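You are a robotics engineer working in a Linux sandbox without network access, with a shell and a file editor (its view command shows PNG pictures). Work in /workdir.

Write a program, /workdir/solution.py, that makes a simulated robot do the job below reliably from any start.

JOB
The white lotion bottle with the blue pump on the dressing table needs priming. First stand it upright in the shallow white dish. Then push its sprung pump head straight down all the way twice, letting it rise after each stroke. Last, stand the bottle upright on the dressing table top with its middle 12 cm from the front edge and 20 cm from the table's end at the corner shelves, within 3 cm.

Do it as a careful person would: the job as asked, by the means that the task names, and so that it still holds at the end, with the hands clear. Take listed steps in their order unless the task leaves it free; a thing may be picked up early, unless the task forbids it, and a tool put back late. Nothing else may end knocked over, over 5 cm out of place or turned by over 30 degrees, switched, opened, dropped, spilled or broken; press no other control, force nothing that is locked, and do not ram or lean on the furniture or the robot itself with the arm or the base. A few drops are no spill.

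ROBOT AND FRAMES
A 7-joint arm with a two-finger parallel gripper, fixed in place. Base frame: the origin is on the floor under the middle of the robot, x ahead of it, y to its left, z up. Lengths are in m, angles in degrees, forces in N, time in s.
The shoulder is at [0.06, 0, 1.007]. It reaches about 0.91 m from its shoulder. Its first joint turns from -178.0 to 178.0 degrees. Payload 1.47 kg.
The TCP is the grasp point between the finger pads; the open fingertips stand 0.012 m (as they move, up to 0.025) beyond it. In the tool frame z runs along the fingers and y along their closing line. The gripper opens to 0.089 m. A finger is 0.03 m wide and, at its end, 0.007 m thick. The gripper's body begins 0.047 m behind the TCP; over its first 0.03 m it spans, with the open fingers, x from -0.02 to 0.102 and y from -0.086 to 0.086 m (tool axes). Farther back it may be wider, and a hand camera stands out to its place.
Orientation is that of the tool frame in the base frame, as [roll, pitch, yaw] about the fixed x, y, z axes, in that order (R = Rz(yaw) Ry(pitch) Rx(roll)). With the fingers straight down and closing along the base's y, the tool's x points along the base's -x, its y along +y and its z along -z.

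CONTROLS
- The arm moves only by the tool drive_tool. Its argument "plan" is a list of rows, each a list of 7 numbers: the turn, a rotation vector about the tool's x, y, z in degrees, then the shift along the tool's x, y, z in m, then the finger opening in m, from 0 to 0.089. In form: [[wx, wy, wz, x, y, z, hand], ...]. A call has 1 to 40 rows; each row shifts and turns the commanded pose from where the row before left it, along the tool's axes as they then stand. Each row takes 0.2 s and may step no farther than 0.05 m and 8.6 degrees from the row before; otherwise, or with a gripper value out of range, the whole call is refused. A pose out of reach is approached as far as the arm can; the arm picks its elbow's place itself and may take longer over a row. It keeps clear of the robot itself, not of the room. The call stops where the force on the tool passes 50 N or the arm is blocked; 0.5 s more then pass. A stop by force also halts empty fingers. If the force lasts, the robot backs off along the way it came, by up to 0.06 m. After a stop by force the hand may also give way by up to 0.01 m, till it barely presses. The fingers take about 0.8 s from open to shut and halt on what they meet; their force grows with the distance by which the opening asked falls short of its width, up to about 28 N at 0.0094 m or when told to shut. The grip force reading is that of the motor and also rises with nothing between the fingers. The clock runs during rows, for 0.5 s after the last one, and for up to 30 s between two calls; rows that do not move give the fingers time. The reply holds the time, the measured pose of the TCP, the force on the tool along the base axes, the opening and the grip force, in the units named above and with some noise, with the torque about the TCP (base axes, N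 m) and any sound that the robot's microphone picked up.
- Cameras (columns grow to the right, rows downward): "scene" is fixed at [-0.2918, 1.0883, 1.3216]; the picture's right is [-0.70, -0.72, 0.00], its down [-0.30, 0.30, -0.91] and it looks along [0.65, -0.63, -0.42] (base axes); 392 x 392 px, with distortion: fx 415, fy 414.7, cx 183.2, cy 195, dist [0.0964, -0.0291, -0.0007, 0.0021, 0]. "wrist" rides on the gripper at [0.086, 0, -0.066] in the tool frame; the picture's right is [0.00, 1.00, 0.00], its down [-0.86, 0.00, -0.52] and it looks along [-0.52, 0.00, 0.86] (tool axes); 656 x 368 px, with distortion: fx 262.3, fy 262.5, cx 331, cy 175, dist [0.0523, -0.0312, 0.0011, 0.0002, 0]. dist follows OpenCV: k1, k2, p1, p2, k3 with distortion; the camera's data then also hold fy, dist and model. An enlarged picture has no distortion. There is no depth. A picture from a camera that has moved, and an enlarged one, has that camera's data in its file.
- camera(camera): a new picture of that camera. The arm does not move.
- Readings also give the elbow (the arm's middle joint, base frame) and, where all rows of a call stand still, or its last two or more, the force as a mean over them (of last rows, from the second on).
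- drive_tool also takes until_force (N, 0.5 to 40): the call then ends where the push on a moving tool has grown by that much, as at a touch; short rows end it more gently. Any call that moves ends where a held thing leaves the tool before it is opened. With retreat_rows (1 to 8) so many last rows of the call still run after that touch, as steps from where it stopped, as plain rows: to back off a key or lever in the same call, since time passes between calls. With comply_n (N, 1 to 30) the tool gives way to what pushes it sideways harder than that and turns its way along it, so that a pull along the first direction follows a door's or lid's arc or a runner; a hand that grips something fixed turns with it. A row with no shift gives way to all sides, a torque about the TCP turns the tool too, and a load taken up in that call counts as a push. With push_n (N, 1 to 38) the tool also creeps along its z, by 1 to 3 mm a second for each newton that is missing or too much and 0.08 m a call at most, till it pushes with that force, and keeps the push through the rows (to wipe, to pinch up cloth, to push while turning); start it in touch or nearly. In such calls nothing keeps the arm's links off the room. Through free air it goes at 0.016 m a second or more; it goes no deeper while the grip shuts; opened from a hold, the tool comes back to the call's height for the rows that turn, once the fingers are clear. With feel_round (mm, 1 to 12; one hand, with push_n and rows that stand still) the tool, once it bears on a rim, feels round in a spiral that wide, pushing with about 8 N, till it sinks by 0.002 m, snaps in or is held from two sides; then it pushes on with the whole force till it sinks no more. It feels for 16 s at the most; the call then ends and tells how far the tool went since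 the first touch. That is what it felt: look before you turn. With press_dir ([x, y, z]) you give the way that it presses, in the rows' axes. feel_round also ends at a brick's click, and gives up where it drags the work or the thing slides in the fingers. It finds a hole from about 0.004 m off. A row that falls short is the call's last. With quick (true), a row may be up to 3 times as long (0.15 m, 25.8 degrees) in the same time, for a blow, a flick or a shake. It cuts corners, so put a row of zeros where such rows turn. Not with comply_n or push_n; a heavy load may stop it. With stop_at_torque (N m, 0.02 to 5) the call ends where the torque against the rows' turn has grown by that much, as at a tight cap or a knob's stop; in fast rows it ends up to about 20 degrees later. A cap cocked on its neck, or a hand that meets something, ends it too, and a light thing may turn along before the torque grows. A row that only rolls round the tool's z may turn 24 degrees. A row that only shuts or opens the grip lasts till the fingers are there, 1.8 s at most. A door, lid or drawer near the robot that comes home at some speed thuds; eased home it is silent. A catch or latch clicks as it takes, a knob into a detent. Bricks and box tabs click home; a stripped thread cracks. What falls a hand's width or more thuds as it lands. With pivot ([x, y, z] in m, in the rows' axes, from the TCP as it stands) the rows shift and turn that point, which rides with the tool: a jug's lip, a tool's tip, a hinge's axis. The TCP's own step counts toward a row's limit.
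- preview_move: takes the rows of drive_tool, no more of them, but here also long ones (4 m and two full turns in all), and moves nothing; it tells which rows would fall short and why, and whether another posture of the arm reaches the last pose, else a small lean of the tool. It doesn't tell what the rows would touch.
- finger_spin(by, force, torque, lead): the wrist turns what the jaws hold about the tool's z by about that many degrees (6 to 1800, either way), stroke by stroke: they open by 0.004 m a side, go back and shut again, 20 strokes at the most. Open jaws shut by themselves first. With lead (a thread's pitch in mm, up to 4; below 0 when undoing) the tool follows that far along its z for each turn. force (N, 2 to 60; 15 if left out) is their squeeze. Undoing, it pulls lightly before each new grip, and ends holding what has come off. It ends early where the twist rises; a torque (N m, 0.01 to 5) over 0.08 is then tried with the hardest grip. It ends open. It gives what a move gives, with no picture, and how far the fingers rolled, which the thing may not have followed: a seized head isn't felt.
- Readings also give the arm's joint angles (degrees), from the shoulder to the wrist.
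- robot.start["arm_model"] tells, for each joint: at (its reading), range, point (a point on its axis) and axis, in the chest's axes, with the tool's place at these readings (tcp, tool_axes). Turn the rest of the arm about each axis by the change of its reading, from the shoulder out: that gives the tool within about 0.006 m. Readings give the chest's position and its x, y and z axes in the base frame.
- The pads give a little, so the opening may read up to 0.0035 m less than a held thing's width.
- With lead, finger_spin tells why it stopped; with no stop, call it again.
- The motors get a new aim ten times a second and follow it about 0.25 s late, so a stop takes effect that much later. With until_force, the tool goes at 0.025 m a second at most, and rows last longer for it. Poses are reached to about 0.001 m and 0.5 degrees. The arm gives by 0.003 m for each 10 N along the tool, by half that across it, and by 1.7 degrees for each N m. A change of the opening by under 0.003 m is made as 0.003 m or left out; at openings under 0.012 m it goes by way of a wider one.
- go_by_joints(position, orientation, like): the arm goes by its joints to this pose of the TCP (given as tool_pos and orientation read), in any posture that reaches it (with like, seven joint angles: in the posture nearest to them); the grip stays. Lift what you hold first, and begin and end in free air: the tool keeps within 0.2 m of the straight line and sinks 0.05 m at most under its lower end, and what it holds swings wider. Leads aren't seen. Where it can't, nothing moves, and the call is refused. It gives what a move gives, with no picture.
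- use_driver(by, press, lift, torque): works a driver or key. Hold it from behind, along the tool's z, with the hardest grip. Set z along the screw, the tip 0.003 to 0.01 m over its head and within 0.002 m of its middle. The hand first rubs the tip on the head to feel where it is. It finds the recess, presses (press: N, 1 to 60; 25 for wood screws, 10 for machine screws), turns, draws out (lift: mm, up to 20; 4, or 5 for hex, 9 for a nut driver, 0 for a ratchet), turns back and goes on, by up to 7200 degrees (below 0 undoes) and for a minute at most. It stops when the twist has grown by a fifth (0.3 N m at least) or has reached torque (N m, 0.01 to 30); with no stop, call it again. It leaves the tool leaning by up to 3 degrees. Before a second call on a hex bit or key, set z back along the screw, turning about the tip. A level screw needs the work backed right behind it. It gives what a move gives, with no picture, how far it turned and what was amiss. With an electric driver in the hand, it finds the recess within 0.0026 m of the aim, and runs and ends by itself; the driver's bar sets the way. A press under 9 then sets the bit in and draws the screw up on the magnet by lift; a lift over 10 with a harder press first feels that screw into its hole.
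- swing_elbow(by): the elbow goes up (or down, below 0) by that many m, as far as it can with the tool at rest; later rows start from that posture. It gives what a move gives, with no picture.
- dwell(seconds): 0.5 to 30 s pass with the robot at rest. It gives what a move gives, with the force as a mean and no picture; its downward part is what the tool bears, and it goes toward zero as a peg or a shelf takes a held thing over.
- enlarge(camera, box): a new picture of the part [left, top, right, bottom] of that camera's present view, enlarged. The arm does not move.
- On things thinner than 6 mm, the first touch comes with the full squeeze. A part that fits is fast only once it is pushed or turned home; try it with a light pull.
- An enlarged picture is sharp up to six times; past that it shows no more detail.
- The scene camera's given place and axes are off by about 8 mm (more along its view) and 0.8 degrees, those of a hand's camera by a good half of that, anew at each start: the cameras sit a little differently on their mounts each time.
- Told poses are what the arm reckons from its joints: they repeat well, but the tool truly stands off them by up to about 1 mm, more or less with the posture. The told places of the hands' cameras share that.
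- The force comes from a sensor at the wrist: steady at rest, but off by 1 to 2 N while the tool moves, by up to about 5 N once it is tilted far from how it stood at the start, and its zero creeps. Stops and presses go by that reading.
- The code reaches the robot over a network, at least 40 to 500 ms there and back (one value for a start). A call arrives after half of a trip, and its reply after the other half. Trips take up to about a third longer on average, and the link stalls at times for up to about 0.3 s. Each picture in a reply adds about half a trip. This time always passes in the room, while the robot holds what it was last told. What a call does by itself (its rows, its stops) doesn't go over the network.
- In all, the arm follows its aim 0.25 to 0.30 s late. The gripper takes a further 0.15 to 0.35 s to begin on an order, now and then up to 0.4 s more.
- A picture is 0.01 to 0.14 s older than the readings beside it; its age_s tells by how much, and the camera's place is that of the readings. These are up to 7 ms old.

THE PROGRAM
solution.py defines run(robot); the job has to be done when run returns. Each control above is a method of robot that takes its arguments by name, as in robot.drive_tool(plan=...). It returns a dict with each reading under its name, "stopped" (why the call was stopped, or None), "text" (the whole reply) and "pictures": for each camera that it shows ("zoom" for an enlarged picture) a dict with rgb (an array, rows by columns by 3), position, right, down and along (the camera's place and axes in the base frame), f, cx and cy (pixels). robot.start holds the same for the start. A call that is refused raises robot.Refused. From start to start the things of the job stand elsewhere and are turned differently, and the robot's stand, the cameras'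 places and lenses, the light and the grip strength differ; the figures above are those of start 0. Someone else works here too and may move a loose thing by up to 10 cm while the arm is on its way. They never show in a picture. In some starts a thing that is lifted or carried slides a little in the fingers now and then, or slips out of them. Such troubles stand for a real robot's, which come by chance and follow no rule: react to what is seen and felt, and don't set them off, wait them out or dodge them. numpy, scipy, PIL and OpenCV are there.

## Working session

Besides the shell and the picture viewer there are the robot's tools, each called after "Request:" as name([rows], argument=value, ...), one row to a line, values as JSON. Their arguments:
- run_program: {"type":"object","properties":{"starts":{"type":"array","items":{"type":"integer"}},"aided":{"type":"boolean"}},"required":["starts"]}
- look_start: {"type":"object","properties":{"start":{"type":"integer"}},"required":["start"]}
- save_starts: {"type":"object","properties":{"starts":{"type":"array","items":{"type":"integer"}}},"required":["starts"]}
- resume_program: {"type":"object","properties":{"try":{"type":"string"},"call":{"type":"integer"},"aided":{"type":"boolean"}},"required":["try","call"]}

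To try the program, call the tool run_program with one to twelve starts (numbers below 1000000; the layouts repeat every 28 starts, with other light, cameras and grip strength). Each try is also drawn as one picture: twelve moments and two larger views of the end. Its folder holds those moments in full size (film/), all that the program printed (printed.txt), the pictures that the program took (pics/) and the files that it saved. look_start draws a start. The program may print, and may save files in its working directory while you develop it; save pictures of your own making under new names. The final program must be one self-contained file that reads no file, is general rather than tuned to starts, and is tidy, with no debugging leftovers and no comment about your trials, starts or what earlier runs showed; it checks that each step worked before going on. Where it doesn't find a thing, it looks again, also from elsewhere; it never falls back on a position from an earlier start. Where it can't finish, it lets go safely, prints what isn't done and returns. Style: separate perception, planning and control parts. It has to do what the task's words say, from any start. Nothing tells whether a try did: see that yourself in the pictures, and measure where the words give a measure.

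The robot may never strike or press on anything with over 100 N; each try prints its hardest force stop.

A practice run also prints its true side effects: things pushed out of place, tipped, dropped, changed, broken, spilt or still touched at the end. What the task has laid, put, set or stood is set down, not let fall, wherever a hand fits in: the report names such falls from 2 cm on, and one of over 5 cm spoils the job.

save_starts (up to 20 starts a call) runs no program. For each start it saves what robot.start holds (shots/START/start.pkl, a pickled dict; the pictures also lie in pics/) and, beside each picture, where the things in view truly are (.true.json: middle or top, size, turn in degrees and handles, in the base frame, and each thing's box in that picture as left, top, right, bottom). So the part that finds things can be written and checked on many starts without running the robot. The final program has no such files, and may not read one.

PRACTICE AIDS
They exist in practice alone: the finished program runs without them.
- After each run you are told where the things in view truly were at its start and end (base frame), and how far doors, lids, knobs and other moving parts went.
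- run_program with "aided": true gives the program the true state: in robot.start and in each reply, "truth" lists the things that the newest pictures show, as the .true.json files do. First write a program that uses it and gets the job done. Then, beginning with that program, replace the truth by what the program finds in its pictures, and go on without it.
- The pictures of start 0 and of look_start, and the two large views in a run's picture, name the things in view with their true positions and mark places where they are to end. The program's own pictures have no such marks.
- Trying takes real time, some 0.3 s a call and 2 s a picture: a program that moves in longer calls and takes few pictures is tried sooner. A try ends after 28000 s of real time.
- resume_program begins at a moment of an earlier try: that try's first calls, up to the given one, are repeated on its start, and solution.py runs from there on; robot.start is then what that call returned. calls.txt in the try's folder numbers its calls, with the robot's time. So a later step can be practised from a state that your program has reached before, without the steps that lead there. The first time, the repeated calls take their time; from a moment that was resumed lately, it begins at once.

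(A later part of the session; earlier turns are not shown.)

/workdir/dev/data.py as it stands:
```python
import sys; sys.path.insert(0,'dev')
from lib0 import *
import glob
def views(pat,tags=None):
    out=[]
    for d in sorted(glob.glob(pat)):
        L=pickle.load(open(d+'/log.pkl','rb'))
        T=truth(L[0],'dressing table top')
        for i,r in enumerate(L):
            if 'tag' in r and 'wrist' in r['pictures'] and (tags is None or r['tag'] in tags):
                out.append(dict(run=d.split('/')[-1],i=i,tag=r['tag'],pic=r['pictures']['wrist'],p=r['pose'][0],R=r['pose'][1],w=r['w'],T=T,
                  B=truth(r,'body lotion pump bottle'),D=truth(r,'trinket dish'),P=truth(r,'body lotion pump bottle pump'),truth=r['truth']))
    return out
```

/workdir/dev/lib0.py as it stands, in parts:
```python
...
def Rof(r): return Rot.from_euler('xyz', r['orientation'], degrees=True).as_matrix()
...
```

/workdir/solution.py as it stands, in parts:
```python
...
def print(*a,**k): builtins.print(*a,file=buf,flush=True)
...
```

View /workdir/dev/m.png

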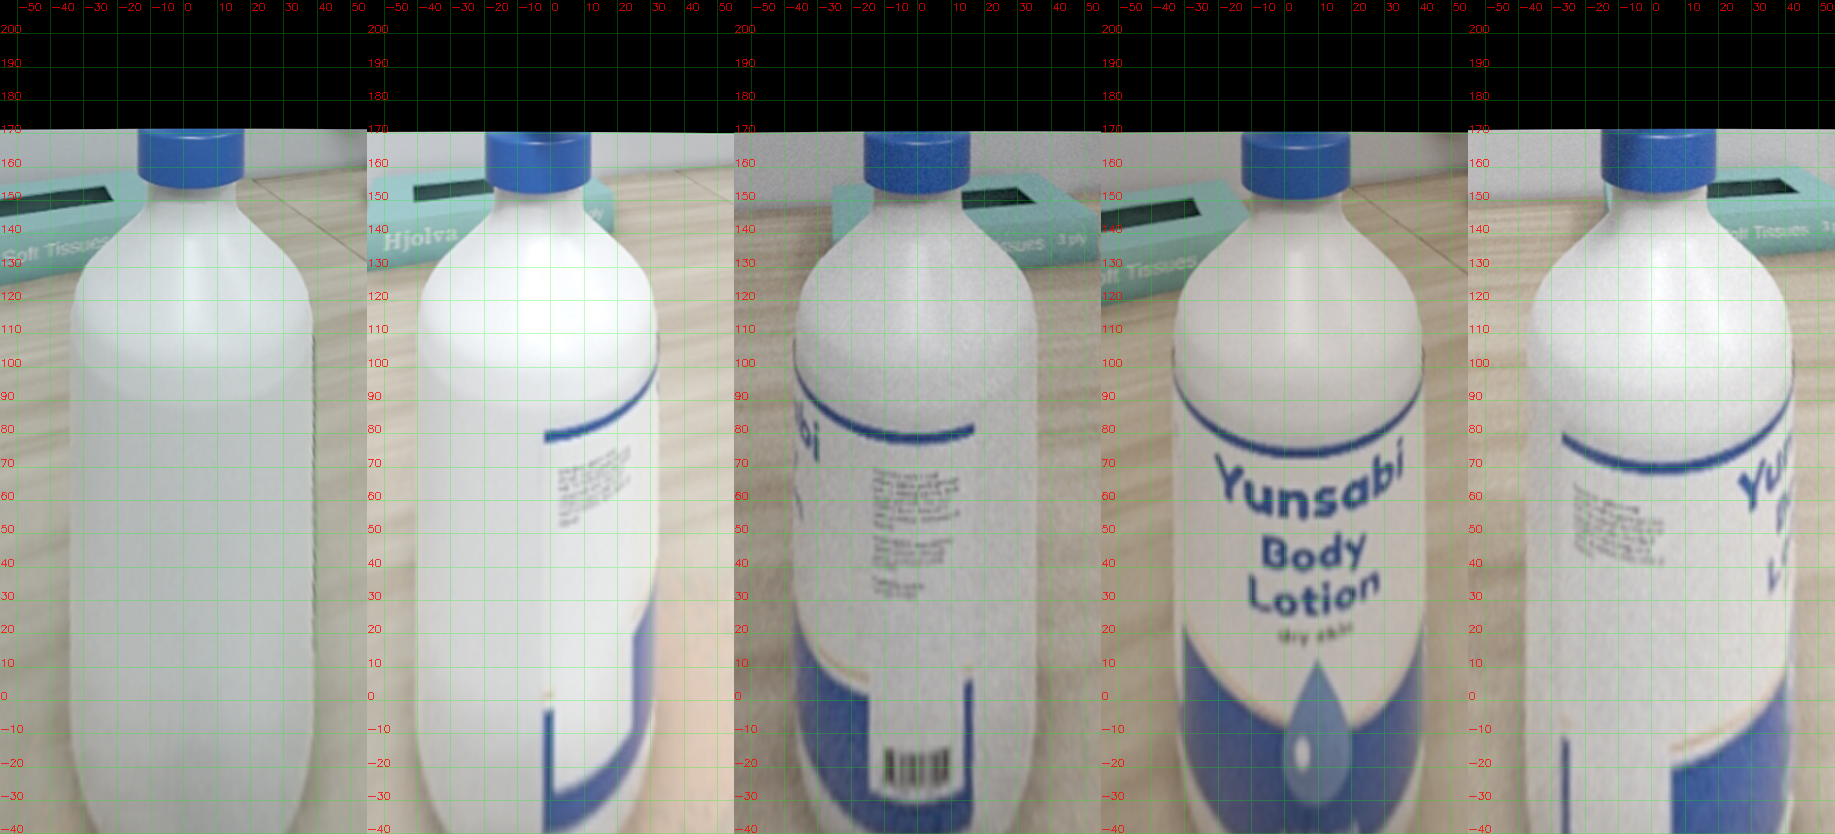

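```bash
cd /workdir; mkdir -p src; cat > src/a_head.py <<'E'
"""Prime a lotion pump bottle: stand it in the dish, pump twice, stand it at its place.

Parts: known sizes, perception (hand camera), planning, control, and the job itself.
Lengths are in m, angles in degrees and forces in N, all in the robot's base frame.
"""
import heapq
from dataclasses import dataclass

import cv2
import numpy as np
from scipy.spatial.transform import Rotation

# ======================================================================================
# Known sizes
# ======================================================================================

UP = np.array([0.0, 0.0, 1.0])
SHOULDER = np.array([0.06, 0.0])

TABLE_Z = 0.735
TABLE_THICKNESS = 0.028
TABLE_LENGTH, TABLE_DEPTH = 0.88, 0.55
PLACE_FROM_END, PLACE_FROM_FRONT, PLACE_TOLERANCE = 0.20, 0.12, 0.03

DISH_RADIUS, DISH_HEIGHT, DISH_FLOOR = 0.055, 0.024, 0.008
DISH_RIM = (0.055, 0.023)

BOTTLE_RADIUS, PUMP_TOP, PUMP_TRAVEL = 0.036, 0.205, 0.013
# (radius, height) of the bottle's outline, from its foot to the top of the pump's stem.
BOTTLE_PROFILE = np.array([
    (0.0, 0.0), (0.031, 0.0), (0.0345, 0.002), (0.036, 0.007), (0.036, 0.114), (0.0345, 0.122),
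    (0.030, 0.130), (0.0145, 0.146), (0.0128, 0.150), (0.0128, 0.157), (0.0158, 0.157),
    (0.0158, 0.171), (0.014, 0.173), (0.0045, 0.175), (0.0045, 0.192), (0.0, 0.192)])
COLLAR = (0.157, 0.173)

OPEN, SHUT = 0.089, 0.0
# Straight edges of one open finger as the hand camera sees them, in the tool frame.
FINGER_EDGES = np.array([
    [(0.015, 0.0465, 0.012), (0.015, 0.0500, 0.012)],
    [(0.010, 0.0443, 0.011), (-0.010, 0.0443, 0.011)],
    [(-0.015, 0.0443, 0.005), (-0.015, 0.0443, -0.020)],
    [(0.015, 0.0513, 0.009), (0.015, 0.0513, 0.000)],
    [(0.015, 0.0523, -0.006), (0.015, 0.0523, -0.020)]])
E
cat > src/b_core.py <<'E'


def unit(v):
    return np.asarray(v, float) / np.linalg.norm(v, axis=-1, keepdims=True)


def at_height(xy, z):
    xy = np.asarray(xy, float)[..., :2]
    return np.concatenate([xy, np.full(xy.shape[:-1] + (1,), z)], axis=-1)


def gap(a, b):
    """Distance between places, seen from above."""
    return np.linalg.norm(np.asarray(a)[..., :2] - np.asarray(b)[..., :2], axis=-1)


def ring(count):
    angle = np.linspace(0, 2 * np.pi, count, endpoint=False)
    return np.column_stack([np.cos(angle), np.sin(angle), np.zeros(count)])


def axes_about(axis):
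    """A frame (as columns) whose z is the given axis."""
    x = unit(np.cross(np.eye(3)[np.argmin(np.abs(axis))], axis))
    return np.column_stack([x, np.cross(axis, x), axis])


# ======================================================================================
# Perception
# ======================================================================================

class View:
    """One picture: its camera, corrected for how it sits on its mount, and its colours."""

    def __init__(self, picture, mount=np.zeros(6)):
        self.told_position = np.array(picture["position"], float)
        self.told_axes = np.array([picture["right"], picture["down"], picture["along"]], float)
        self.focal = np.array([picture["f"], picture.get("fy", picture["f"])], float)
        self.centre = np.array([picture["cx"], picture["cy"]], float)
        self.dist = np.array(picture.get("dist", np.zeros(5)), float)
        self.set_mount(mount)
        red, green, blue = np.moveaxis(np.log(cv2.GaussianBlur(picture["rgb"].astype(np.float32), (0, 0), 0.7) + 8), 2, 0)
        self.light = (red + green + blue) / 3
        self.warm = red - blue
        self.green = green - (red + blue) / 2
        self.colour = np.dstack([self.light, 2.5 * self.warm, 2.5 * self.green])
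        self.size = np.array(self.light.shape[::-1])
        self.blue = (self.warm < -0.7) & (np.abs(self.green) < 0.27)
        self.dark = (self.light < np.percentile(self.light, 80) - 0.95) & ~self.blue

    def set_mount(self, mount):
        """mount: the camera's turn (rad) and shift from its told pose, in its own axes."""
        self.axes = Rotation.from_rotvec(mount[:3]).as_matrix().T @ self.told_axes
        self.position = self.told_position + mount[3:] @ self.told_axes

    def project(self, points):
        local = (points - self.position) @ self.axes.T
        depth = np.maximum(local[..., 2], 1e-3)
        x, y = np.clip(local[..., 0] / depth, -1.7, 1.7), np.clip(local[..., 1] / depth, -1.2, 1.2)
        k1, k2, p1, p2, k3 = self.dist
        r2 = np.minimum(x * x + y * y, 2.6)
        scale = 1 + r2 * (k1 + r2 * (k2 + r2 * k3))
        bent = np.stack([x * scale + 2 * p1 * x * y + p2 * (r2 + 2 * x * x),
                         y * scale + p1 * (r2 + 2 * y * y) + 2 * p2 * x * y], axis=-1)
        return np.where(local[..., 2:] > 0.01, self.centre + self.focal * bent, -1e3)

    def onto_plane(self, pixels, z):
        """Where the rays through these pixels meet the level plane at height z."""
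        matrix = np.array([[self.focal[0], 0, self.centre[0]], [0, self.focal[1], self.centre[1]], [0, 0, 1]])
        flat = cv2.undistortPoints(np.asarray(pixels, float).reshape(-1, 1, 2), matrix, self.dist).reshape(-1, 2)
        rays = np.column_stack([flat, np.ones(len(flat))]) @ self.axes
        return self.position + rays * ((z - self.position[2]) / np.minimum(rays[:, 2], -1e-3))[:, None]

    def contains(self, pixels, margin=1):
        return np.all((pixels >= margin) & (pixels <= self.size - 1 - margin), axis=-1)

    @staticmethod
    def sample(image, pixels):
        flat = pixels.reshape(-1, 2).astype(np.float32)
        grid = np.resize(flat, (-(-len(flat) // 1024) * 1024, 2)).reshape(-1, 1024, 2)
        values = cv2.remap(image.astype(np.float32), grid, None, cv2.INTER_LINEAR, borderMode=cv2.BORDER_REPLICATE)
        return values.reshape(-1, *image.shape[2:])[:len(flat)].reshape(pixels.shape[:-1] + image.shape[2:])

    def nearest_edges(self, points, tangents, reach, on_dark=False):
        """For points of an outline: the edge pixel nearby, the outline's normal, in view?, found?"""
        pixels = self.project(points)
        along = unit(self.project(points + 1e-4 * tangents) - pixels + 1e-9)
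        normals = np.column_stack([along[:, 1], -along[:, 0]])
        steps = np.arange(-reach - 1.5, reach + 1.51, 0.5)
        probe = pixels[:, None] + steps[None, :, None] * normals[:, None]
        profile = sum(self.sample(np.exp(self.light) / 100 if on_dark else self.colour, probe + k * along[:, None])
                      for k in (-1.5, 0, 1.5)).reshape(len(points), len(steps), -1) / 3
        change = np.linalg.norm(profile[:, 4:] - profile[:, :-4], axis=2)
        steps = steps[2:-2]
        inner = change[:, 1:-1]
        peaks = np.where((inner >= change[:, :-2]) & (inner >= change[:, 2:]), inner, 0)
        best = np.argmax(np.sqrt(peaks) * np.exp(-0.5 * (steps[1:-1] / reach) ** 2), axis=1) + 1
        before, peak, after = (change[np.arange(len(points)), best + k] for k in (-1, 0, 1))
        offset = steps[best] + 0.25 * np.clip((after - before) / np.maximum(2 * peak - before - after, 1e-6), -2, 2)
        seen = self.contains(pixels, 3)
        if not on_dark:
            seen &= self.sample(self.dark, probe[:, np.abs(np.arange(-reach - 1.5, reach + 1.51, 0.5)) <= 3]).max(axis=1) < 0.5
        return pixels + offset[:, None] * normals, normals, seen, seen & (peaks.max(axis=1) > 0) & (peak > 0.10)


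def solve(residuals, start, mean, spread, scale):
    """Robust least squares on pixel residuals, with a normal prior on the unknowns."""
    x = np.array(start, float)
    for _ in range(4):
        now = residuals(x)
        slopes = np.column_stack([(residuals(x + 1e-3 * step) - now) / 1e-3 for step in np.diag(spread)])
        weighted = slopes * (1 / (1 + (now / scale) ** 2))[:, None]
        x -= spread * np.linalg.solve(weighted.T @ slopes + np.eye(len(x)), weighted.T @ now + (x - mean) / spread)
    return x


def bottle_outline(eye):
    """Points and tangents of the bottle's visible outline, for an eye in the bottle's own frame."""
    sides = unit(np.diff(BOTTLE_PROFILE, axis=0))
    normals = np.column_stack([sides[:, 1], -sides[:, 0]])
    distance, bearing = np.hypot(*eye[:2]), np.arctan2(eye[1], eye[0])
    parts = []
    for i, ((r, z), (nr, nz)) in enumerate(zip(BOTTLE_PROFILE[:-1], normals)):
        if i > 0:
            turn = np.linspace(-np.pi, np.pi, int(28 + 800 * r), endpoint=False)
            facing = [n[0] * (distance * np.cos(turn) - r) + n[1] * (eye[2] - z) for n in normals[i - 1:i + 1]]
            parts += [(r, z, t, 0, 0, 1) for t in turn[facing[0] * facing[1] < 0]]
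        cosine = (r - nz * (eye[2] - z) / nr) / distance if nr > 0.05 else 2
        if abs(cosine) < 1:
            count = max(1, round(np.linalg.norm(BOTTLE_PROFILE[i + 1] - BOTTLE_PROFILE[i]) / (0.004 if r > 0.02 else 0.002)))
            for share in (np.arange(count) + 0.5) / count:
                place = BOTTLE_PROFILE[i] + share * (BOTTLE_PROFILE[i + 1] - BOTTLE_PROFILE[i])
                parts += [(*place, sign * np.arccos(cosine), *sides[i], 0) for sign in (-1, 1)]
    r, z, turn, outward, upward, around = np.array(parts).T
    c, s = np.cos(turn + bearing), np.sin(turn + bearing)
    points = np.column_stack([r * c, r * s, z])
    tangents = np.column_stack([outward * c - around * s, outward * s + around * c, upward])
    keep = ~behind_bottle(points, eye, -0.0003)
    return points[keep], tangents[keep]


def behind_bottle(points, eye, margin):
    """Which points the bottle hides from the eye; all are in the bottle's own frame."""
    track = points[:, None] + unit(eye - points)[:, None] * np.arange(0.002, 0.3, 0.003)[None, :, None]
    radius = np.interp(track[..., 2], BOTTLE_PROFILE[:, 1], BOTTLE_PROFILE[:, 0], left=-1, right=-1)
    return np.any(np.hypot(track[..., 0], track[..., 1]) < radius + margin, axis=1)


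@dataclass
class Bottle:
    foot: np.ndarray
    axis: np.ndarray
    support: float = 0.0

    @property
    def lean(self):
        return np.degrees(np.arccos(np.clip(self.axis[2], -1, 1)))

    def point(self, height):
        return self.foot + height * self.axis

    def hides(self, points, eye):
        frame = axes_about(self.axis)
        return behind_bottle((points - self.foot) @ frame, (eye - self.foot) @ frame, 0.003)


def fit_bottle(view, guess, shift, rise, lean, reaches=(7, 5, 3, 2, 2)):
    """Fit the bottle's outline; shift, rise and lean say how far it may be from the guess."""
    frame, pivot = axes_about(guess.axis), 0.12 * UP

    def placed(x):
        turned = frame @ Rotation.from_rotvec([x[3], x[4], 0]).as_matrix()
        return guess.foot + frame @ pivot + x[:3] - turned @ pivot, turned

    x, support = np.zeros(5), 0.0
    spread = np.array([shift, shift, rise, np.radians(lean), np.radians(lean)])
    for reach in reaches:
        foot, turned = placed(x)
        points, tangents = bottle_outline((view.position - foot) @ turned)
        edges, normals, seen, found = view.nearest_edges(foot + points @ turned.T, tangents @ turned.T, reach)
        if found.sum() < 20:
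            return Bottle(guess.foot, guess.axis)

        def residuals(y):
            origin, axes = placed(y)
            return np.sum((view.project(origin + points[found] @ axes.T) - edges[found]) * normals[found], axis=1)

        x = solve(residuals, x, np.zeros(5), spread, reach / 3)
        support = np.sum(np.abs(residuals(x)) < 1.2) / seen.sum()
    foot, turned = placed(x)
    return Bottle(foot, turned[:, 2], support)


def fit_dish(view, guess, bottle=None, reaches=(7, 4, 2.5, 2)):
    """Fit the dish's rim. Gives its middle, the share of the rim in view and the share of that found."""
    rim, x = ring(120), np.array(guess[:2], float)
    in_view = support = 0.0
    for reach in reaches:
        points = at_height(x, TABLE_Z + DISH_RIM[1]) + DISH_RIM[0] * rim
        edges, normals, seen, found = view.nearest_edges(points, np.cross(UP, rim), reach)
        if bottle is not None:
            seen &= ~bottle.hides(points, view.position)
        found &= seen
        in_view = seen.mean()
        if found.sum() < 8:
            return x, in_view, 0.0

        def residuals(y):
            moved = at_height(y, TABLE_Z + DISH_RIM[1]) + DISH_RIM[0] * rim[found]
            return np.sum((view.project(moved) - edges[found]) * normals[found], axis=1)

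        x = solve(residuals, x, guess[:2], np.array([0.01, 0.01]), reach / 3)
        support = np.sum(np.abs(residuals(x)) < 1.0) / seen.sum()
    return x, in_view, support


def finger_outline():
    points, tangents = [], []
    for start, end in np.concatenate([FINGER_EDGES, FINGER_EDGES * [1, -1, 1]]):
        count = max(5, round(np.linalg.norm(end - start) / 0.0012))
        points += list(np.linspace(start, end, count))
        tangents += [unit(end - start)] * count
    return np.array(points), np.array(tangents)
E
cat > dev/learn.py <<'E'
import sys; sys.path.insert(0,'dev')
from data import *
exec(open('src/a_head.py').read()+open('src/b_core.py').read())
from collections import defaultdict
CAMP=np.array([0.086,0,-0.066])
st=pickle.load(open('shots/0/start.pkl','rb'));R0=Rof(st);pw=st['pictures']['wrist']
CAMP=R0.T@(pw['position']-st['tool_pos']);CAMA=np.array([pw['right'],pw['down'],pw['along']])@R0
print(CAMP,CAMA)
def fingerview(pics):
    p=dict(pics[0]);p['rgb']=np.max([cv2.GaussianBlur(q['rgb'],(0,0),0.5) for q in pics],0);p.update(position=CAMP,right=CAMA[0],down=CAMA[1],along=CAMA[2]);return View(p)
def coarse(fv):
    P,T=finger_outline();best=None
    g=np.exp(np.minimum(fv.light,4.6));g=cv2.GaussianBlur(g,(0,0),1.5);gx,gy=cv2.Sobel(g,-1,1,0),cv2.Sobel(g,-1,0,1);G=np.dstack([gx,gy])
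    q=fv.project(P);al=unit(fv.project(P+1e-4*T)-q);n=np.column_stack([al[:,1],-al[:,0]])
    s=np.arange(-0.013,0.0131,0.001);S=np.stack(np.meshgrid(s,s,s[::2]),-1).reshape(-1,3)
    q=fv.project(P[None]-(S@fv.told_axes)[:,None]);sc=np.abs((fv.sample(G,q)*n).sum(-1)).mean(1)
    return np.r_[0,0,0,S[sc.argmax()]]
if __name__=='__main__':
  V=views('runs/009_*',['first','survey','goal','dish','bottle','near','end','indish'])
  runs=sorted({v['run'] for v in V}); mounts={}; FV={}
  for v in V: v['v']=View(v['pic'])
  for run in runs:
    FV[run]=fingerview([v['pic'] for v in V if v['run']==run and v['tag'] in('first','survey','goal','dish','bottle')][:5]); mounts[run]=coarse(FV[run])
  stats=defaultdict(list); fst=defaultdict(list)
  for run in runs:
    m=mounts[run];m0=m.copy()
    W=[v for v in V if v['run']==run]
    for reach in (7,5,3,2,2):
        obs=[]
        for v in W:
            w=v['v'];w.set_mount(m);b=None
            if v['B'] and v['B']['tilt']==0 and v['tag'] not in('first','goal','dish'):
                b=Bottle(np.array([*v['B']['centre'][:2],v['B']['foot_top_z'][0]]),UP)
                P,T=bottle_outline(w.position-b.foot);e,n,s,f=w.nearest_edges(P+b.foot,T,reach);obs.append((w,(P+b.foot)[f],e[f],n[f],'b',P[f]))
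            if v['D'] and v['tag'] in('survey','goal','dish','first'):
                r=ring(120);P=at_height(v['D']['centre'],TABLE_Z+DISH_RIM[1])+DISH_RIM[0]*r;e,n,s,f=w.nearest_edges(P,np.cross(UP,r),reach);obs.append((w,P[f],e[f],n[f],'d',r[f]))
        def res(x):
            o=[]
            for w,P,e,n,_,_ in obs: w.set_mount(x);o.append(((w.project(P)-e)*n).sum(1))
            return np.concatenate(o)
        m=solve(res,m,np.zeros(6),np.array([.01,.01,.01,.005,.005,.005]),reach/3)
    r=res(m);print(run,np.round(np.degrees(m[:3]),2),np.round(m[3:]*1e3,1),'coarse',m0[3:]*1e3,'inl',np.mean(abs(r)<1).round(2),np.median(abs(r)).round(2))
    mounts[run]=m
    for w,P,e,n,k,Q in obs:
        rr=((e-w.project(P))*n).sum(1); d=np.linalg.norm(P-w.position,axis=1)
        out=(Q*[1,1,0]); out=unit(out); sg=np.sign(((w.project(P+1e-3*out)-w.project(P))*n).sum(1))
        for a,q,dd,s_,p in zip(rr,Q,d,sg,P):
            if k=='b': stats['b%03d r%02d'%(int(q[2]*1000)//4*4 if not 12<q[2]*1000<108 else 50,round(np.hypot(*q[:2])*1000) if not 0.112<q[2]<0.152 else 0)].append(a*s_*dd/262*1e3)
            else: stats['d%d'%np.round(q[:2]@unit((p-w.position)[:2]))].append(a*s_*dd/262*1e3)
    fv=FV[run];fv.set_mount(m)
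    for i,(a,b) in enumerate(FINGER_EDGES):
        for sgn in (1,-1):
            P=np.linspace(a,b,10)*[1,sgn,1];T=np.tile(unit((b-a)*[1,sgn,1]),(10,1));e,n,s,f=fv.nearest_edges(P,T,6,True)
            ax=2 if i==0 else 1
            J=((fv.project(P+1e-4*np.eye(3)[ax]*(sgn if ax==1 else 1))-fv.project(P))*n).sum(1)/1e-4
            rr=((e-fv.project(P))*n).sum(1)/J*1e3
            fst[i,sgn].append((np.median(rr[:5]),np.median(rr[5:])))
  for k in sorted(stats): print(k,len(stats[k]),np.round(np.percentile(stats[k],[25,50,75]),2))
  for k in fst: print(k,np.round(np.median(fst[k],0),2),np.round(np.std(fst[k],0),2))
  pickle.dump(mounts,open('dev/mounts.pkl','wb'))
E
time python3 dev/learn.py
```

```text
[ 0.0865 -0.0004 -0.0658] [[-1.000e-04  1.000e+00  3.000e-04]
 [-8.552e-01  1.000e-04 -5.182e-01]
 [-5.182e-01 -4.000e-04  8.552e-01]]
009_start1 [ 0.03 -0.21 -0.2 ] [-1.6  3.2 -1.5] coarse [-1.  3. -1.] inl 0.9 0.35
009_start10 [-0.08  0.51 -0.07] [ 0.9 -0.3  3.3] coarse [ 3.00000000e+00 -1.04083409e-14  3.00000000e+00] inl 0.89 0.37
009_start2 [-0.48  0.19 -0.15] [ 3.6  1.4 -3.3] coarse [ 5.  2. -3.] inl 0.91 0.35
009_start3 [ 0.13  0.28 -0.37] [ 4.2 -2.1 -1.1] coarse [ 5. -1. -1.] inl 0.8 0.46
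009_start4 [-0.42  0.39  0.14] [-1.3  0.9 -2.8] coarse [-1.04083409e-14  2.00000000e+00 -3.00000000e+00] inl 0.82 0.46
009_start5 [-0.21 -0.17 -0.27] [0.9 6.2 3.2] coarse [-1.04083409e-14  6.00000000e+00  3.00000000e+00] inl 0.89 0.4
009_start6 [-0.54 -0.16  0.43] [-3.7 -1.8 -0.6] coarse [-3.00000000e+00 -1.04083409e-14 -1.00000000e+00] inl 0.83 0.47
009_start7 [-0.35 -0.05  0.11] [-3.5 -2.5  4. ] coarse [-3. -2.  5.] inl 0.82 0.42
009_start8 [0.33 0.05 0.19] [-2.1 -2.2  8.5] coarse [-2. -3.  9.] inl 0.82 0.4
009_start9 [-0.2  -0.04 -0.33] [ 1.8 -0.1  2.6] coarse [ 2.00000000e+00 -1.04083409e-14  3.00000000e+00] inl 0.89 0.39
b000 r34 669 [-0.17  0.13  0.44]
b000 r35 27 [-0.26  0.07  0.3 ]
b004 r35 105 [0.07 0.41 0.66]
b004 r36 606 [-0.55  0.09  0.42]
b008 r36 134 [-0.58  0.05  0.34]
b050 r36 3159 [0.01 0.34 0.68]
b108 r36 136 [-0.33 -0.05  0.33]
b112 r00 346 [-0.25 -0.    0.33]
b116 r00 135 [0.26 0.44 0.71]
b120 r00 586 [0.38 0.61 0.87]
b124 r00 137 [0.66 0.88 1.09]
b128 r00 585 [-0.28  0.25  0.61]
b132 r00 50 [-1.12 -0.92 -0.62]
b136 r00 69 [-1.16 -0.98 -0.82]
b140 r00 18 [-1.13 -0.95 -0.87]
b144 r00 108 [-0.55 -0.28  0.17]
b148 r00 96 [0.2  0.47 0.82]
b152 r13 39 [-0.31  0.33  0.76]
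b156 r16 1396 [-1.07 -0.73 -0.24]
b160 r16 265 [-0.88 -0.54 -0.15]
b164 r16 259 [-0.82 -0.39 -0.09]
b168 r16 761 [-1.02 -0.64 -0.31]
b172 r04 174 [-1.56 -1.08  0.03]
b172 r05 5 [-1.27 -1.21 -1.01]
b172 r14 153 [-2.07 -1.3  -0.91]
b172 r15 82 [-1.4  -0.92 -0.64]
b176 r04 167 [-1.81 -1.44 -0.74]
b176 r05 2 [-1.13 -1.12 -1.11]
b180 r04 118 [-1.54 -1.1  -0.11]
b180 r05 1 [-1.05 -1.05 -1.05]
b184 r04 144 [-1.27 -0.83  0.07]
b184 r05 4 [-2.3  -1.67 -1.  ]
b188 r04 83 [-0.83 -0.29  0.59]
b192 r04 546 [-1.24 -0.6   0.24]
b192 r05 19 [-0.69 -0.53  0.8 ]
d-1 918 [-0.35  0.03  0.4 ]
d0 1518 [-1.08 -0.71 -0.28]
d1 1802 [-0.48 -0.15  0.23]
(0, 1) [-1.   -0.96] [0.83 0.82]
(0, -1) [-0.86 -0.77] [0.92 0.91]
(1, 1) [-0.87 -0.83] [0.58 0.59]
(1, -1) [0.12 0.19] [0.61 0.59]
(2, 1) [-0.04 -0.04] [0.56 0.55]
(2, -1) [0.8  0.81] [0.55 0.55]
(3, 1) [0.07 0.08] [0.6 0.6]
(3, -1) [1.01 0.99] [0.59 0.58]
(4, 1) [-0.3 -0.2] [0.56 0.57]
(4, -1) [1.01 0.94] [0.75 0.6 ]
real	0m4.254s
user	0m3.568s
sys	0m0.898s
```

```bash
cd /workdir && ls -la . src dev runs | head -120 && cat src/a_head.py src/b_core.py
```

```text
.:
total 40
drwxr-xr-x  8 agent agent 4096 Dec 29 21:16 .
drwxr-xr-x 22 root  root  4096 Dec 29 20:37 ..
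drwxr-xr-x  2 agent agent 4096 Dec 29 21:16 dev
drwxr-xr-x  2 agent agent 4096 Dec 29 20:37 pics
drwxr-xr-x 21 agent agent 4096 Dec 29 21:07 runs
drwxr-xr-x 42 agent agent 4096 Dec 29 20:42 shots
-rw-r--r--  1 agent agent 7476 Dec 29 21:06 solution.py
drwxr-xr-x  2 agent agent 4096 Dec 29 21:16 src
drwxr-xr-x  3 agent agent 4096 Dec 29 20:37 start0

dev:
total 26220
drwxr-xr-x 2 agent agent    4096 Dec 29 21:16 .
drwxr-xr-x 8 agent agent    4096 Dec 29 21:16 ..
-rw-r--r-- 1 agent agent     658 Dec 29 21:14 data.py
-rw-r--r-- 1 agent agent     703 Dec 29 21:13 inhand.py
-rw-r--r-- 1 agent agent    1852 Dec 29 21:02 kin.py
-rw-r--r-- 1 agent agent    3932 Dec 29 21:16 learn.py
-rw-r--r-- 1 agent agent    2465 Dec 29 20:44 lib0.py
-rw-r--r-- 1 agent agent    1599 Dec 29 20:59 lib1.py
-rw-r--r-- 1 agent agent 1580008 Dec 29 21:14 m.png
-rw-r--r-- 1 agent agent 3858161 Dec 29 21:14 m2.png
-rw-r--r-- 1 agent agent     599 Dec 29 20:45 mont.py
-rw-r--r-- 1 agent agent    1033 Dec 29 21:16 mounts.pkl
-rw-r--r-- 1 agent agent    1692 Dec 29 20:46 rect.py
-rw-r--r-- 1 agent agent    1632 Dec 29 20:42 sheet.py
-rw-r--r-- 1 agent agent 2876654 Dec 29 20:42 sheet_scene0.png
-rw-r--r-- 1 agent agent 2663965 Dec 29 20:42 sheet_scene12.png
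-rw-r--r-- 1 agent agent 2760670 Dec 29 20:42 sheet_scene24.png
-rw-r--r-- 1 agent agent 4371959 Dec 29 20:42 sheet_wrist0.png
-rw-r--r-- 1 agent agent 4289348 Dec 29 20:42 sheet_wrist12.png
-rw-r--r-- 1 agent agent 4383965 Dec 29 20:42 sheet_wrist24.png

runs:
total 84
drwxr-xr-x 21 agent agent 4096 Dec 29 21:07 .
drwxr-xr-x  8 agent agent 4096 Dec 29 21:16 ..
drwxr-xr-x  3 agent agent 4096 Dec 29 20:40 002_start1
drwxr-xr-x  4 agent agent 4096 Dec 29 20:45 004_start12
drwxr-xr-x  4 agent agent 4096 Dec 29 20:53 005_start12
drwxr-xr-x  4 agent agent 4096 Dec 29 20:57 006_start0
drwxr-xr-x  4 agent agent 4096 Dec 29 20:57 006_start1
drwxr-xr-x  4 agent agent 4096 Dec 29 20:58 006_start12
drwxr-xr-x  4 agent agent 4096 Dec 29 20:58 006_start16
drwxr-xr-x  4 agent agent 4096 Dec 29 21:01 007_start1
drwxr-xr-x  4 agent agent 4096 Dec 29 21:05 008_start1
drwxr-xr-x  4 agent agent 4096 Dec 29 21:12 009_start1
drwxr-xr-x  4 agent agent 4096 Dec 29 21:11 009_start10
drwxr-xr-x  4 agent agent 4096 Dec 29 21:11 009_start2
drwxr-xr-x  4 agent agent 4096 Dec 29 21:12 009_start3
drwxr-xr-x  4 agent agent 4096 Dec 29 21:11 009_start4
drwxr-xr-x  4 agent agent 4096 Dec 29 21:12 009_start5
drwxr-xr-x  4 agent agent 4096 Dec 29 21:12 009_start6
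drwxr-xr-x  4 agent agent 4096 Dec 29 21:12 009_start7
drwxr-xr-x  4 agent agent 4096 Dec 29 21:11 009_start8
drwxr-xr-x  4 agent agent 4096 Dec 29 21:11 009_start9

src:
total 24
drwxr-xr-x 2 agent agent  4096 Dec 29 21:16 .
drwxr-xr-x 8 agent agent  4096 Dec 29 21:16 ..
-rw-r--r-- 1 agent agent  1762 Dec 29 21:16 a_head.py
-rw-r--r-- 1 agent agent 11037 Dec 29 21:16 b_core.py
"""Prime a lotion pump bottle: stand it in the dish, pump twice, stand it at its place.

Parts: known sizes, perception (hand camera), planning, control, and the job itself.
Lengths are in m, angles in degrees and forces in N, all in the robot's base frame.
"""
import heapq
from dataclasses import dataclass

import cv2
import numpy as np
from scipy.spatial.transform import Rotation

# ======================================================================================
# Known sizes
# ======================================================================================

UP = np.array([0.0, 0.0, 1.0])
SHOULDER = np.array([0.06, 0.0])

TABLE_Z = 0.735
TABLE_THICKNESS = 0.028
TABLE_LENGTH, TABLE_DEPTH = 0.88, 0.55
PLACE_FROM_END, PLACE_FROM_FRONT, PLACE_TOLERANCE = 0.20, 0.12, 0.03

DISH_RADIUS, DISH_HEIGHT, DISH_FLOOR = 0.055, 0.024, 0.008
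DISH_RIM = (0.055, 0.023)

BOTTLE_RADIUS, PUMP_TOP, PUMP_TRAVEL = 0.036, 0.205, 0.013
# (radius, height) of the bottle's outline, from its foot to the top of the pump's stem.
BOTTLE_PROFILE = np.array([
    (0.0, 0.0), (0.031, 0.0), (0.0345, 0.002), (0.036, 0.007), (0.036, 0.114), (0.0345, 0.122),
    (0.030, 0.130), (0.0145, 0.146), (0.0128, 0.150), (0.0128, 0.157), (0.0158, 0.157),
    (0.0158, 0.171), (0.014, 0.173), (0.0045, 0.175), (0.0045, 0.192), (0.0, 0.192)])
COLLAR = (0.157, 0.173)

OPEN, SHUT = 0.089, 0.0
# Straight edges of one open finger as the hand camera sees them, in the tool frame.
FINGER_EDGES = np.array([
    [(0.015, 0.0465, 0.012), (0.015, 0.0500, 0.012)],
    [(0.010, 0.0443, 0.011), (-0.010, 0.0443, 0.011)],
    [(-0.015, 0.0443, 0.005), (-0.015, 0.0443, -0.020)],
    [(0.015, 0.0513, 0.009), (0.015, 0.0513, 0.000)],
    [(0.015, 0.0523, -0.006), (0.015, 0.0523, -0.020)]])


def unit(v):
    return np.asarray(v, float) / np.linalg.norm(v, axis=-1, keepdims=True)


def at_height(xy, z):
    xy = np.asarray(xy, float)[..., :2]
    return np.concatenate([xy, np.full(xy.shape[:-1] + (1,), z)], axis=-1)


def gap(a, b):
    """Distance between places, seen from above."""
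    return np.linalg.norm(np.asarray(a)[..., :2] - np.asarray(b)[..., :2], axis=-1)


def ring(count):
    angle = np.linspace(0, 2 * np.pi, count, endpoint=False)
    return np.column_stack([np.cos(angle), np.sin(angle), np.zeros(count)])


def axes_about(axis):
    """A frame (as columns) whose z is the given axis."""
    x = unit(np.cross(np.eye(3)[np.argmin(np.abs(axis))], axis))
    return np.column_stack([x, np.cross(axis, x), axis])


# ======================================================================================
# Perception
# ======================================================================================

class View:
    """One picture: its camera, corrected for how it sits on its mount, and its colours."""

    def __init__(self, picture, mount=np.zeros(6)):
        self.told_position = np.array(picture["position"], float)
        self.told_axes = np.array([picture["right"], picture["down"], picture["along"]], float)
        self.focal = np.array([picture["f"], picture.get("fy", picture["f"])], float)
        self.centre = np.array([picture["cx"], picture["cy"]], float)
        self.dist = np.array(picture.get("dist", np.zeros(5)), float)
        self.set_mount(mount)
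        red, green, blue = np.moveaxis(np.log(cv2.GaussianBlur(picture["rgb"].astype(np.float32), (0, 0), 0.7) + 8), 2, 0)
        self.light = (red + green + blue) / 3
        self.warm = red - blue
        self.green = green - (red + blue) / 2
        self.colour = np.dstack([self.light, 2.5 * self.warm, 2.5 * self.green])
        self.size = np.array(self.light.shape[::-1])
        self.blue = (self.warm < -0.7) & (np.abs(self.green) < 0.27)
        self.dark = (self.light < np.percentile(self.light, 80) - 0.95) & ~self.blue

    def set_mount(self, mount):
        """mount: the camera's turn (rad) and shift from its told pose, in its own axes."""
        self.axes = Rotation.from_rotvec(mount[:3]).as_matrix().T @ self.told_axes
        self.position = self.told_position + mount[3:] @ self.told_axes

    def project(self, points):
        local = (points - self.position) @ self.axes.T
        depth = np.maximum(local[..., 2], 1e-3)
        x, y = np.clip(local[..., 0] / depth, -1.7, 1.7), np.clip(local[..., 1] / depth, -1.2, 1.2)
        k1, k2, p1, p2, k3 = self.dist
        r2 = np.minimum(x * x + y * y, 2.6)
        scale = 1 + r2 * (k1 + r2 * (k2 + r2 * k3))
        bent = np.stack([x * scale + 2 * p1 * x * y + p2 * (r2 + 2 * x * x),
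                         y * scale + p1 * (r2 + 2 * y * y) + 2 * p2 * x * y], axis=-1)
        return np.where(local[..., 2:] > 0.01, self.centre + self.focal * bent, -1e3)

    def onto_plane(self, pixels, z):
        """Where the rays through these pixels meet the level plane at height z."""
        matrix = np.array([[self.focal[0], 0, self.centre[0]], [0, self.focal[1], self.centre[1]], [0, 0, 1]])
        flat = cv2.undistortPoints(np.asarray(pixels, float).reshape(-1, 1, 2), matrix, self.dist).reshape(-1, 2)
        rays = np.column_stack([flat, np.ones(len(flat))]) @ self.axes
        return self.position + rays * ((z - self.position[2]) / np.minimum(rays[:, 2], -1e-3))[:, None]

    def contains(self, pixels, margin=1):
        return np.all((pixels >= margin) & (pixels <= self.size - 1 - margin), axis=-1)

    @staticmethod
    def sample(image, pixels):
        flat = pixels.reshape(-1, 2).astype(np.float32)
        grid = np.resize(flat, (-(-len(flat) // 1024) * 1024, 2)).reshape(-1, 1024, 2)
        values = cv2.remap(image.astype(np.float32), grid, None, cv2.INTER_LINEAR, borderMode=cv2.BORDER_REPLICATE)
        return values.reshape(-1, *image.shape[2:])[:len(flat)].reshape(pixels.shape[:-1] + image.shape[2:])

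    def nearest_edges(self, points, tangents, reach, on_dark=False):
        """For points of an outline: the edge pixel nearby, the outline's normal, in view?, found?"""
        pixels = self.project(points)
        along = unit(self.project(points + 1e-4 * tangents) - pixels + 1e-9)
        normals = np.column_stack([along[:, 1], -along[:, 0]])
        steps = np.arange(-reach - 1.5, reach + 1.51, 0.5)
        probe = pixels[:, None] + steps[None, :, None] * normals[:, None]
        profile = sum(self.sample(np.exp(self.light) / 100 if on_dark else self.colour, probe + k * along[:, None])
                      for k in (-1.5, 0, 1.5)).reshape(len(points), len(steps), -1) / 3
        change = np.linalg.norm(profile[:, 4:] - profile[:, :-4], axis=2)
        steps = steps[2:-2]
        inner = change[:, 1:-1]
        peaks = np.where((inner >= change[:, :-2]) & (inner >= change[:, 2:]), inner, 0)
        best = np.argmax(np.sqrt(peaks) * np.exp(-0.5 * (steps[1:-1] / reach) ** 2), axis=1) + 1
        before, peak, after = (change[np.arange(len(points)), best + k] for k in (-1, 0, 1))
        offset = steps[best] + 0.25 * np.clip((after - before) / np.maximum(2 * peak - before - after, 1e-6), -2, 2)
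        seen = self.contains(pixels, 3)
        if not on_dark:
            seen &= self.sample(self.dark, probe[:, np.abs(np.arange(-reach - 1.5, reach + 1.51, 0.5)) <= 3]).max(axis=1) < 0.5
        return pixels + offset[:, None] * normals, normals, seen, seen & (peaks.max(axis=1) > 0) & (peak > 0.10)


def solve(residuals, start, mean, spread, scale):
    """Robust least squares on pixel residuals, with a normal prior on the unknowns."""
    x = np.array(start, float)
    for _ in range(4):
        now = residuals(x)
        slopes = np.column_stack([(residuals(x + 1e-3 * step) - now) / 1e-3 for step in np.diag(spread)])
        weighted = slopes * (1 / (1 + (now / scale) ** 2))[:, None]
        x -= spread * np.linalg.solve(weighted.T @ slopes + np.eye(len(x)), weighted.T @ now + (x - mean) / spread)
    return x


def bottle_outline(eye):
    """Points and tangents of the bottle's visible outline, for an eye in the bottle's own frame."""
    sides = unit(np.diff(BOTTLE_PROFILE, axis=0))
    normals = np.column_stack([sides[:, 1], -sides[:, 0]])
    distance, bearing = np.hypot(*eye[:2]), np.arctan2(eye[1], eye[0])
    parts = []
    for i, ((r, z), (nr, nz)) in enumerate(zip(BOTTLE_PROFILE[:-1], normals)):
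        if i > 0:
            turn = np.linspace(-np.pi, np.pi, int(28 + 800 * r), endpoint=False)
            facing = [n[0] * (distance * np.cos(turn) - r) + n[1] * (eye[2] - z) for n in normals[i - 1:i + 1]]
            parts += [(r, z, t, 0, 0, 1) for t in turn[facing[0] * facing[1] < 0]]
        cosine = (r - nz * (eye[2] - z) / nr) / distance if nr > 0.05 else 2
        if abs(cosine) < 1:
            count = max(1, round(np.linalg.norm(BOTTLE_PROFILE[i + 1] - BOTTLE_PROFILE[i]) / (0.004 if r > 0.02 else 0.002)))
            for share in (np.arange(count) + 0.5) / count:
                place = BOTTLE_PROFILE[i] + share * (BOTTLE_PROFILE[i + 1] - BOTTLE_PROFILE[i])
                parts += [(*place, sign * np.arccos(cosine), *sides[i], 0) for sign in (-1, 1)]
    r, z, turn, outward, upward, around = np.array(parts).T
    c, s = np.cos(turn + bearing), np.sin(turn + bearing)
    points = np.column_stack([r * c, r * s, z])
    tangents = np.column_stack([outward * c - around * s, outward * s + around * c, upward])
    keep = ~behind_bottle(points, eye, -0.0003)
    return points[keep], tangents[keep]


def behind_bottle(points, eye, margin):
    """Which points the bottle hides from the eye; all are in the bottle's own frame."""
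    track = points[:, None] + unit(eye - points)[:, None] * np.arange(0.002, 0.3, 0.003)[None, :, None]
    radius = np.interp(track[..., 2], BOTTLE_PROFILE[:, 1], BOTTLE_PROFILE[:, 0], left=-1, right=-1)
    return np.any(np.hypot(track[..., 0], track[..., 1]) < radius + margin, axis=1)


@dataclass
class Bottle:
    foot: np.ndarray
    axis: np.ndarray
    support: float = 0.0

    @property
    def lean(self):
        return np.degrees(np.arccos(np.clip(self.axis[2], -1, 1)))

    def point(self, height):
        return self.foot + height * self.axis

    def hides(self, points, eye):
        frame = axes_about(self.axis)
        return behind_bottle((points - self.foot) @ frame, (eye - self.foot) @ frame, 0.003)


def fit_bottle(view, guess, shift, rise, lean, reaches=(7, 5, 3, 2, 2)):
    """Fit the bottle's outline; shift, rise and lean say how far it may be from the guess."""
    frame, pivot = axes_about(guess.axis), 0.12 * UP

    def placed(x):
        turned = frame @ Rotation.from_rotvec([x[3], x[4], 0]).as_matrix()
        return guess.foot + frame @ pivot + x[:3] - turned @ pivot, turned

    x, support = np.zeros(5), 0.0
    spread = np.array([shift, shift, rise, np.radians(lean), np.radians(lean)])
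    for reach in reaches:
        foot, turned = placed(x)
        points, tangents = bottle_outline((view.position - foot) @ turned)
        edges, normals, seen, found = view.nearest_edges(foot + points @ turned.T, tangents @ turned.T, reach)
        if found.sum() < 20:
            return Bottle(guess.foot, guess.axis)

        def residuals(y):
            origin, axes = placed(y)
            return np.sum((view.project(origin + points[found] @ axes.T) - edges[found]) * normals[found], axis=1)

        x = solve(residuals, x, np.zeros(5), spread, reach / 3)
        support = np.sum(np.abs(residuals(x)) < 1.2) / seen.sum()
    foot, turned = placed(x)
    return Bottle(foot, turned[:, 2], support)


def fit_dish(view, guess, bottle=None, reaches=(7, 4, 2.5, 2)):
    """Fit the dish's rim. Gives its middle, the share of the rim in view and the share of that found."""
    rim, x = ring(120), np.array(guess[:2], float)
    in_view = support = 0.0
    for reach in reaches:
        points = at_height(x, TABLE_Z + DISH_RIM[1]) + DISH_RIM[0] * rim
        edges, normals, seen, found = view.nearest_edges(points, np.cross(UP, rim), reach)
        if bottle is not None:
            seen &= ~bottle.hides(points, view.position)
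        found &= seen
        in_view = seen.mean()
        if found.sum() < 8:
            return x, in_view, 0.0

        def residuals(y):
            moved = at_height(y, TABLE_Z + DISH_RIM[1]) + DISH_RIM[0] * rim[found]
            return np.sum((view.project(moved) - edges[found]) * normals[found], axis=1)

        x = solve(residuals, x, guess[:2], np.array([0.01, 0.01]), reach / 3)
        support = np.sum(np.abs(residuals(x)) < 1.0) / seen.sum()
    return x, in_view, support


def finger_outline():
    points, tangents = [], []
    for start, end in np.concatenate([FINGER_EDGES, FINGER_EDGES * [1, -1, 1]]):
        count = max(5, round(np.linalg.norm(end - start) / 0.0012))
        points += list(np.linspace(start, end, count))
        tangents += [unit(end - start)] * count
    return np.array(points), np.array(tangents)
```

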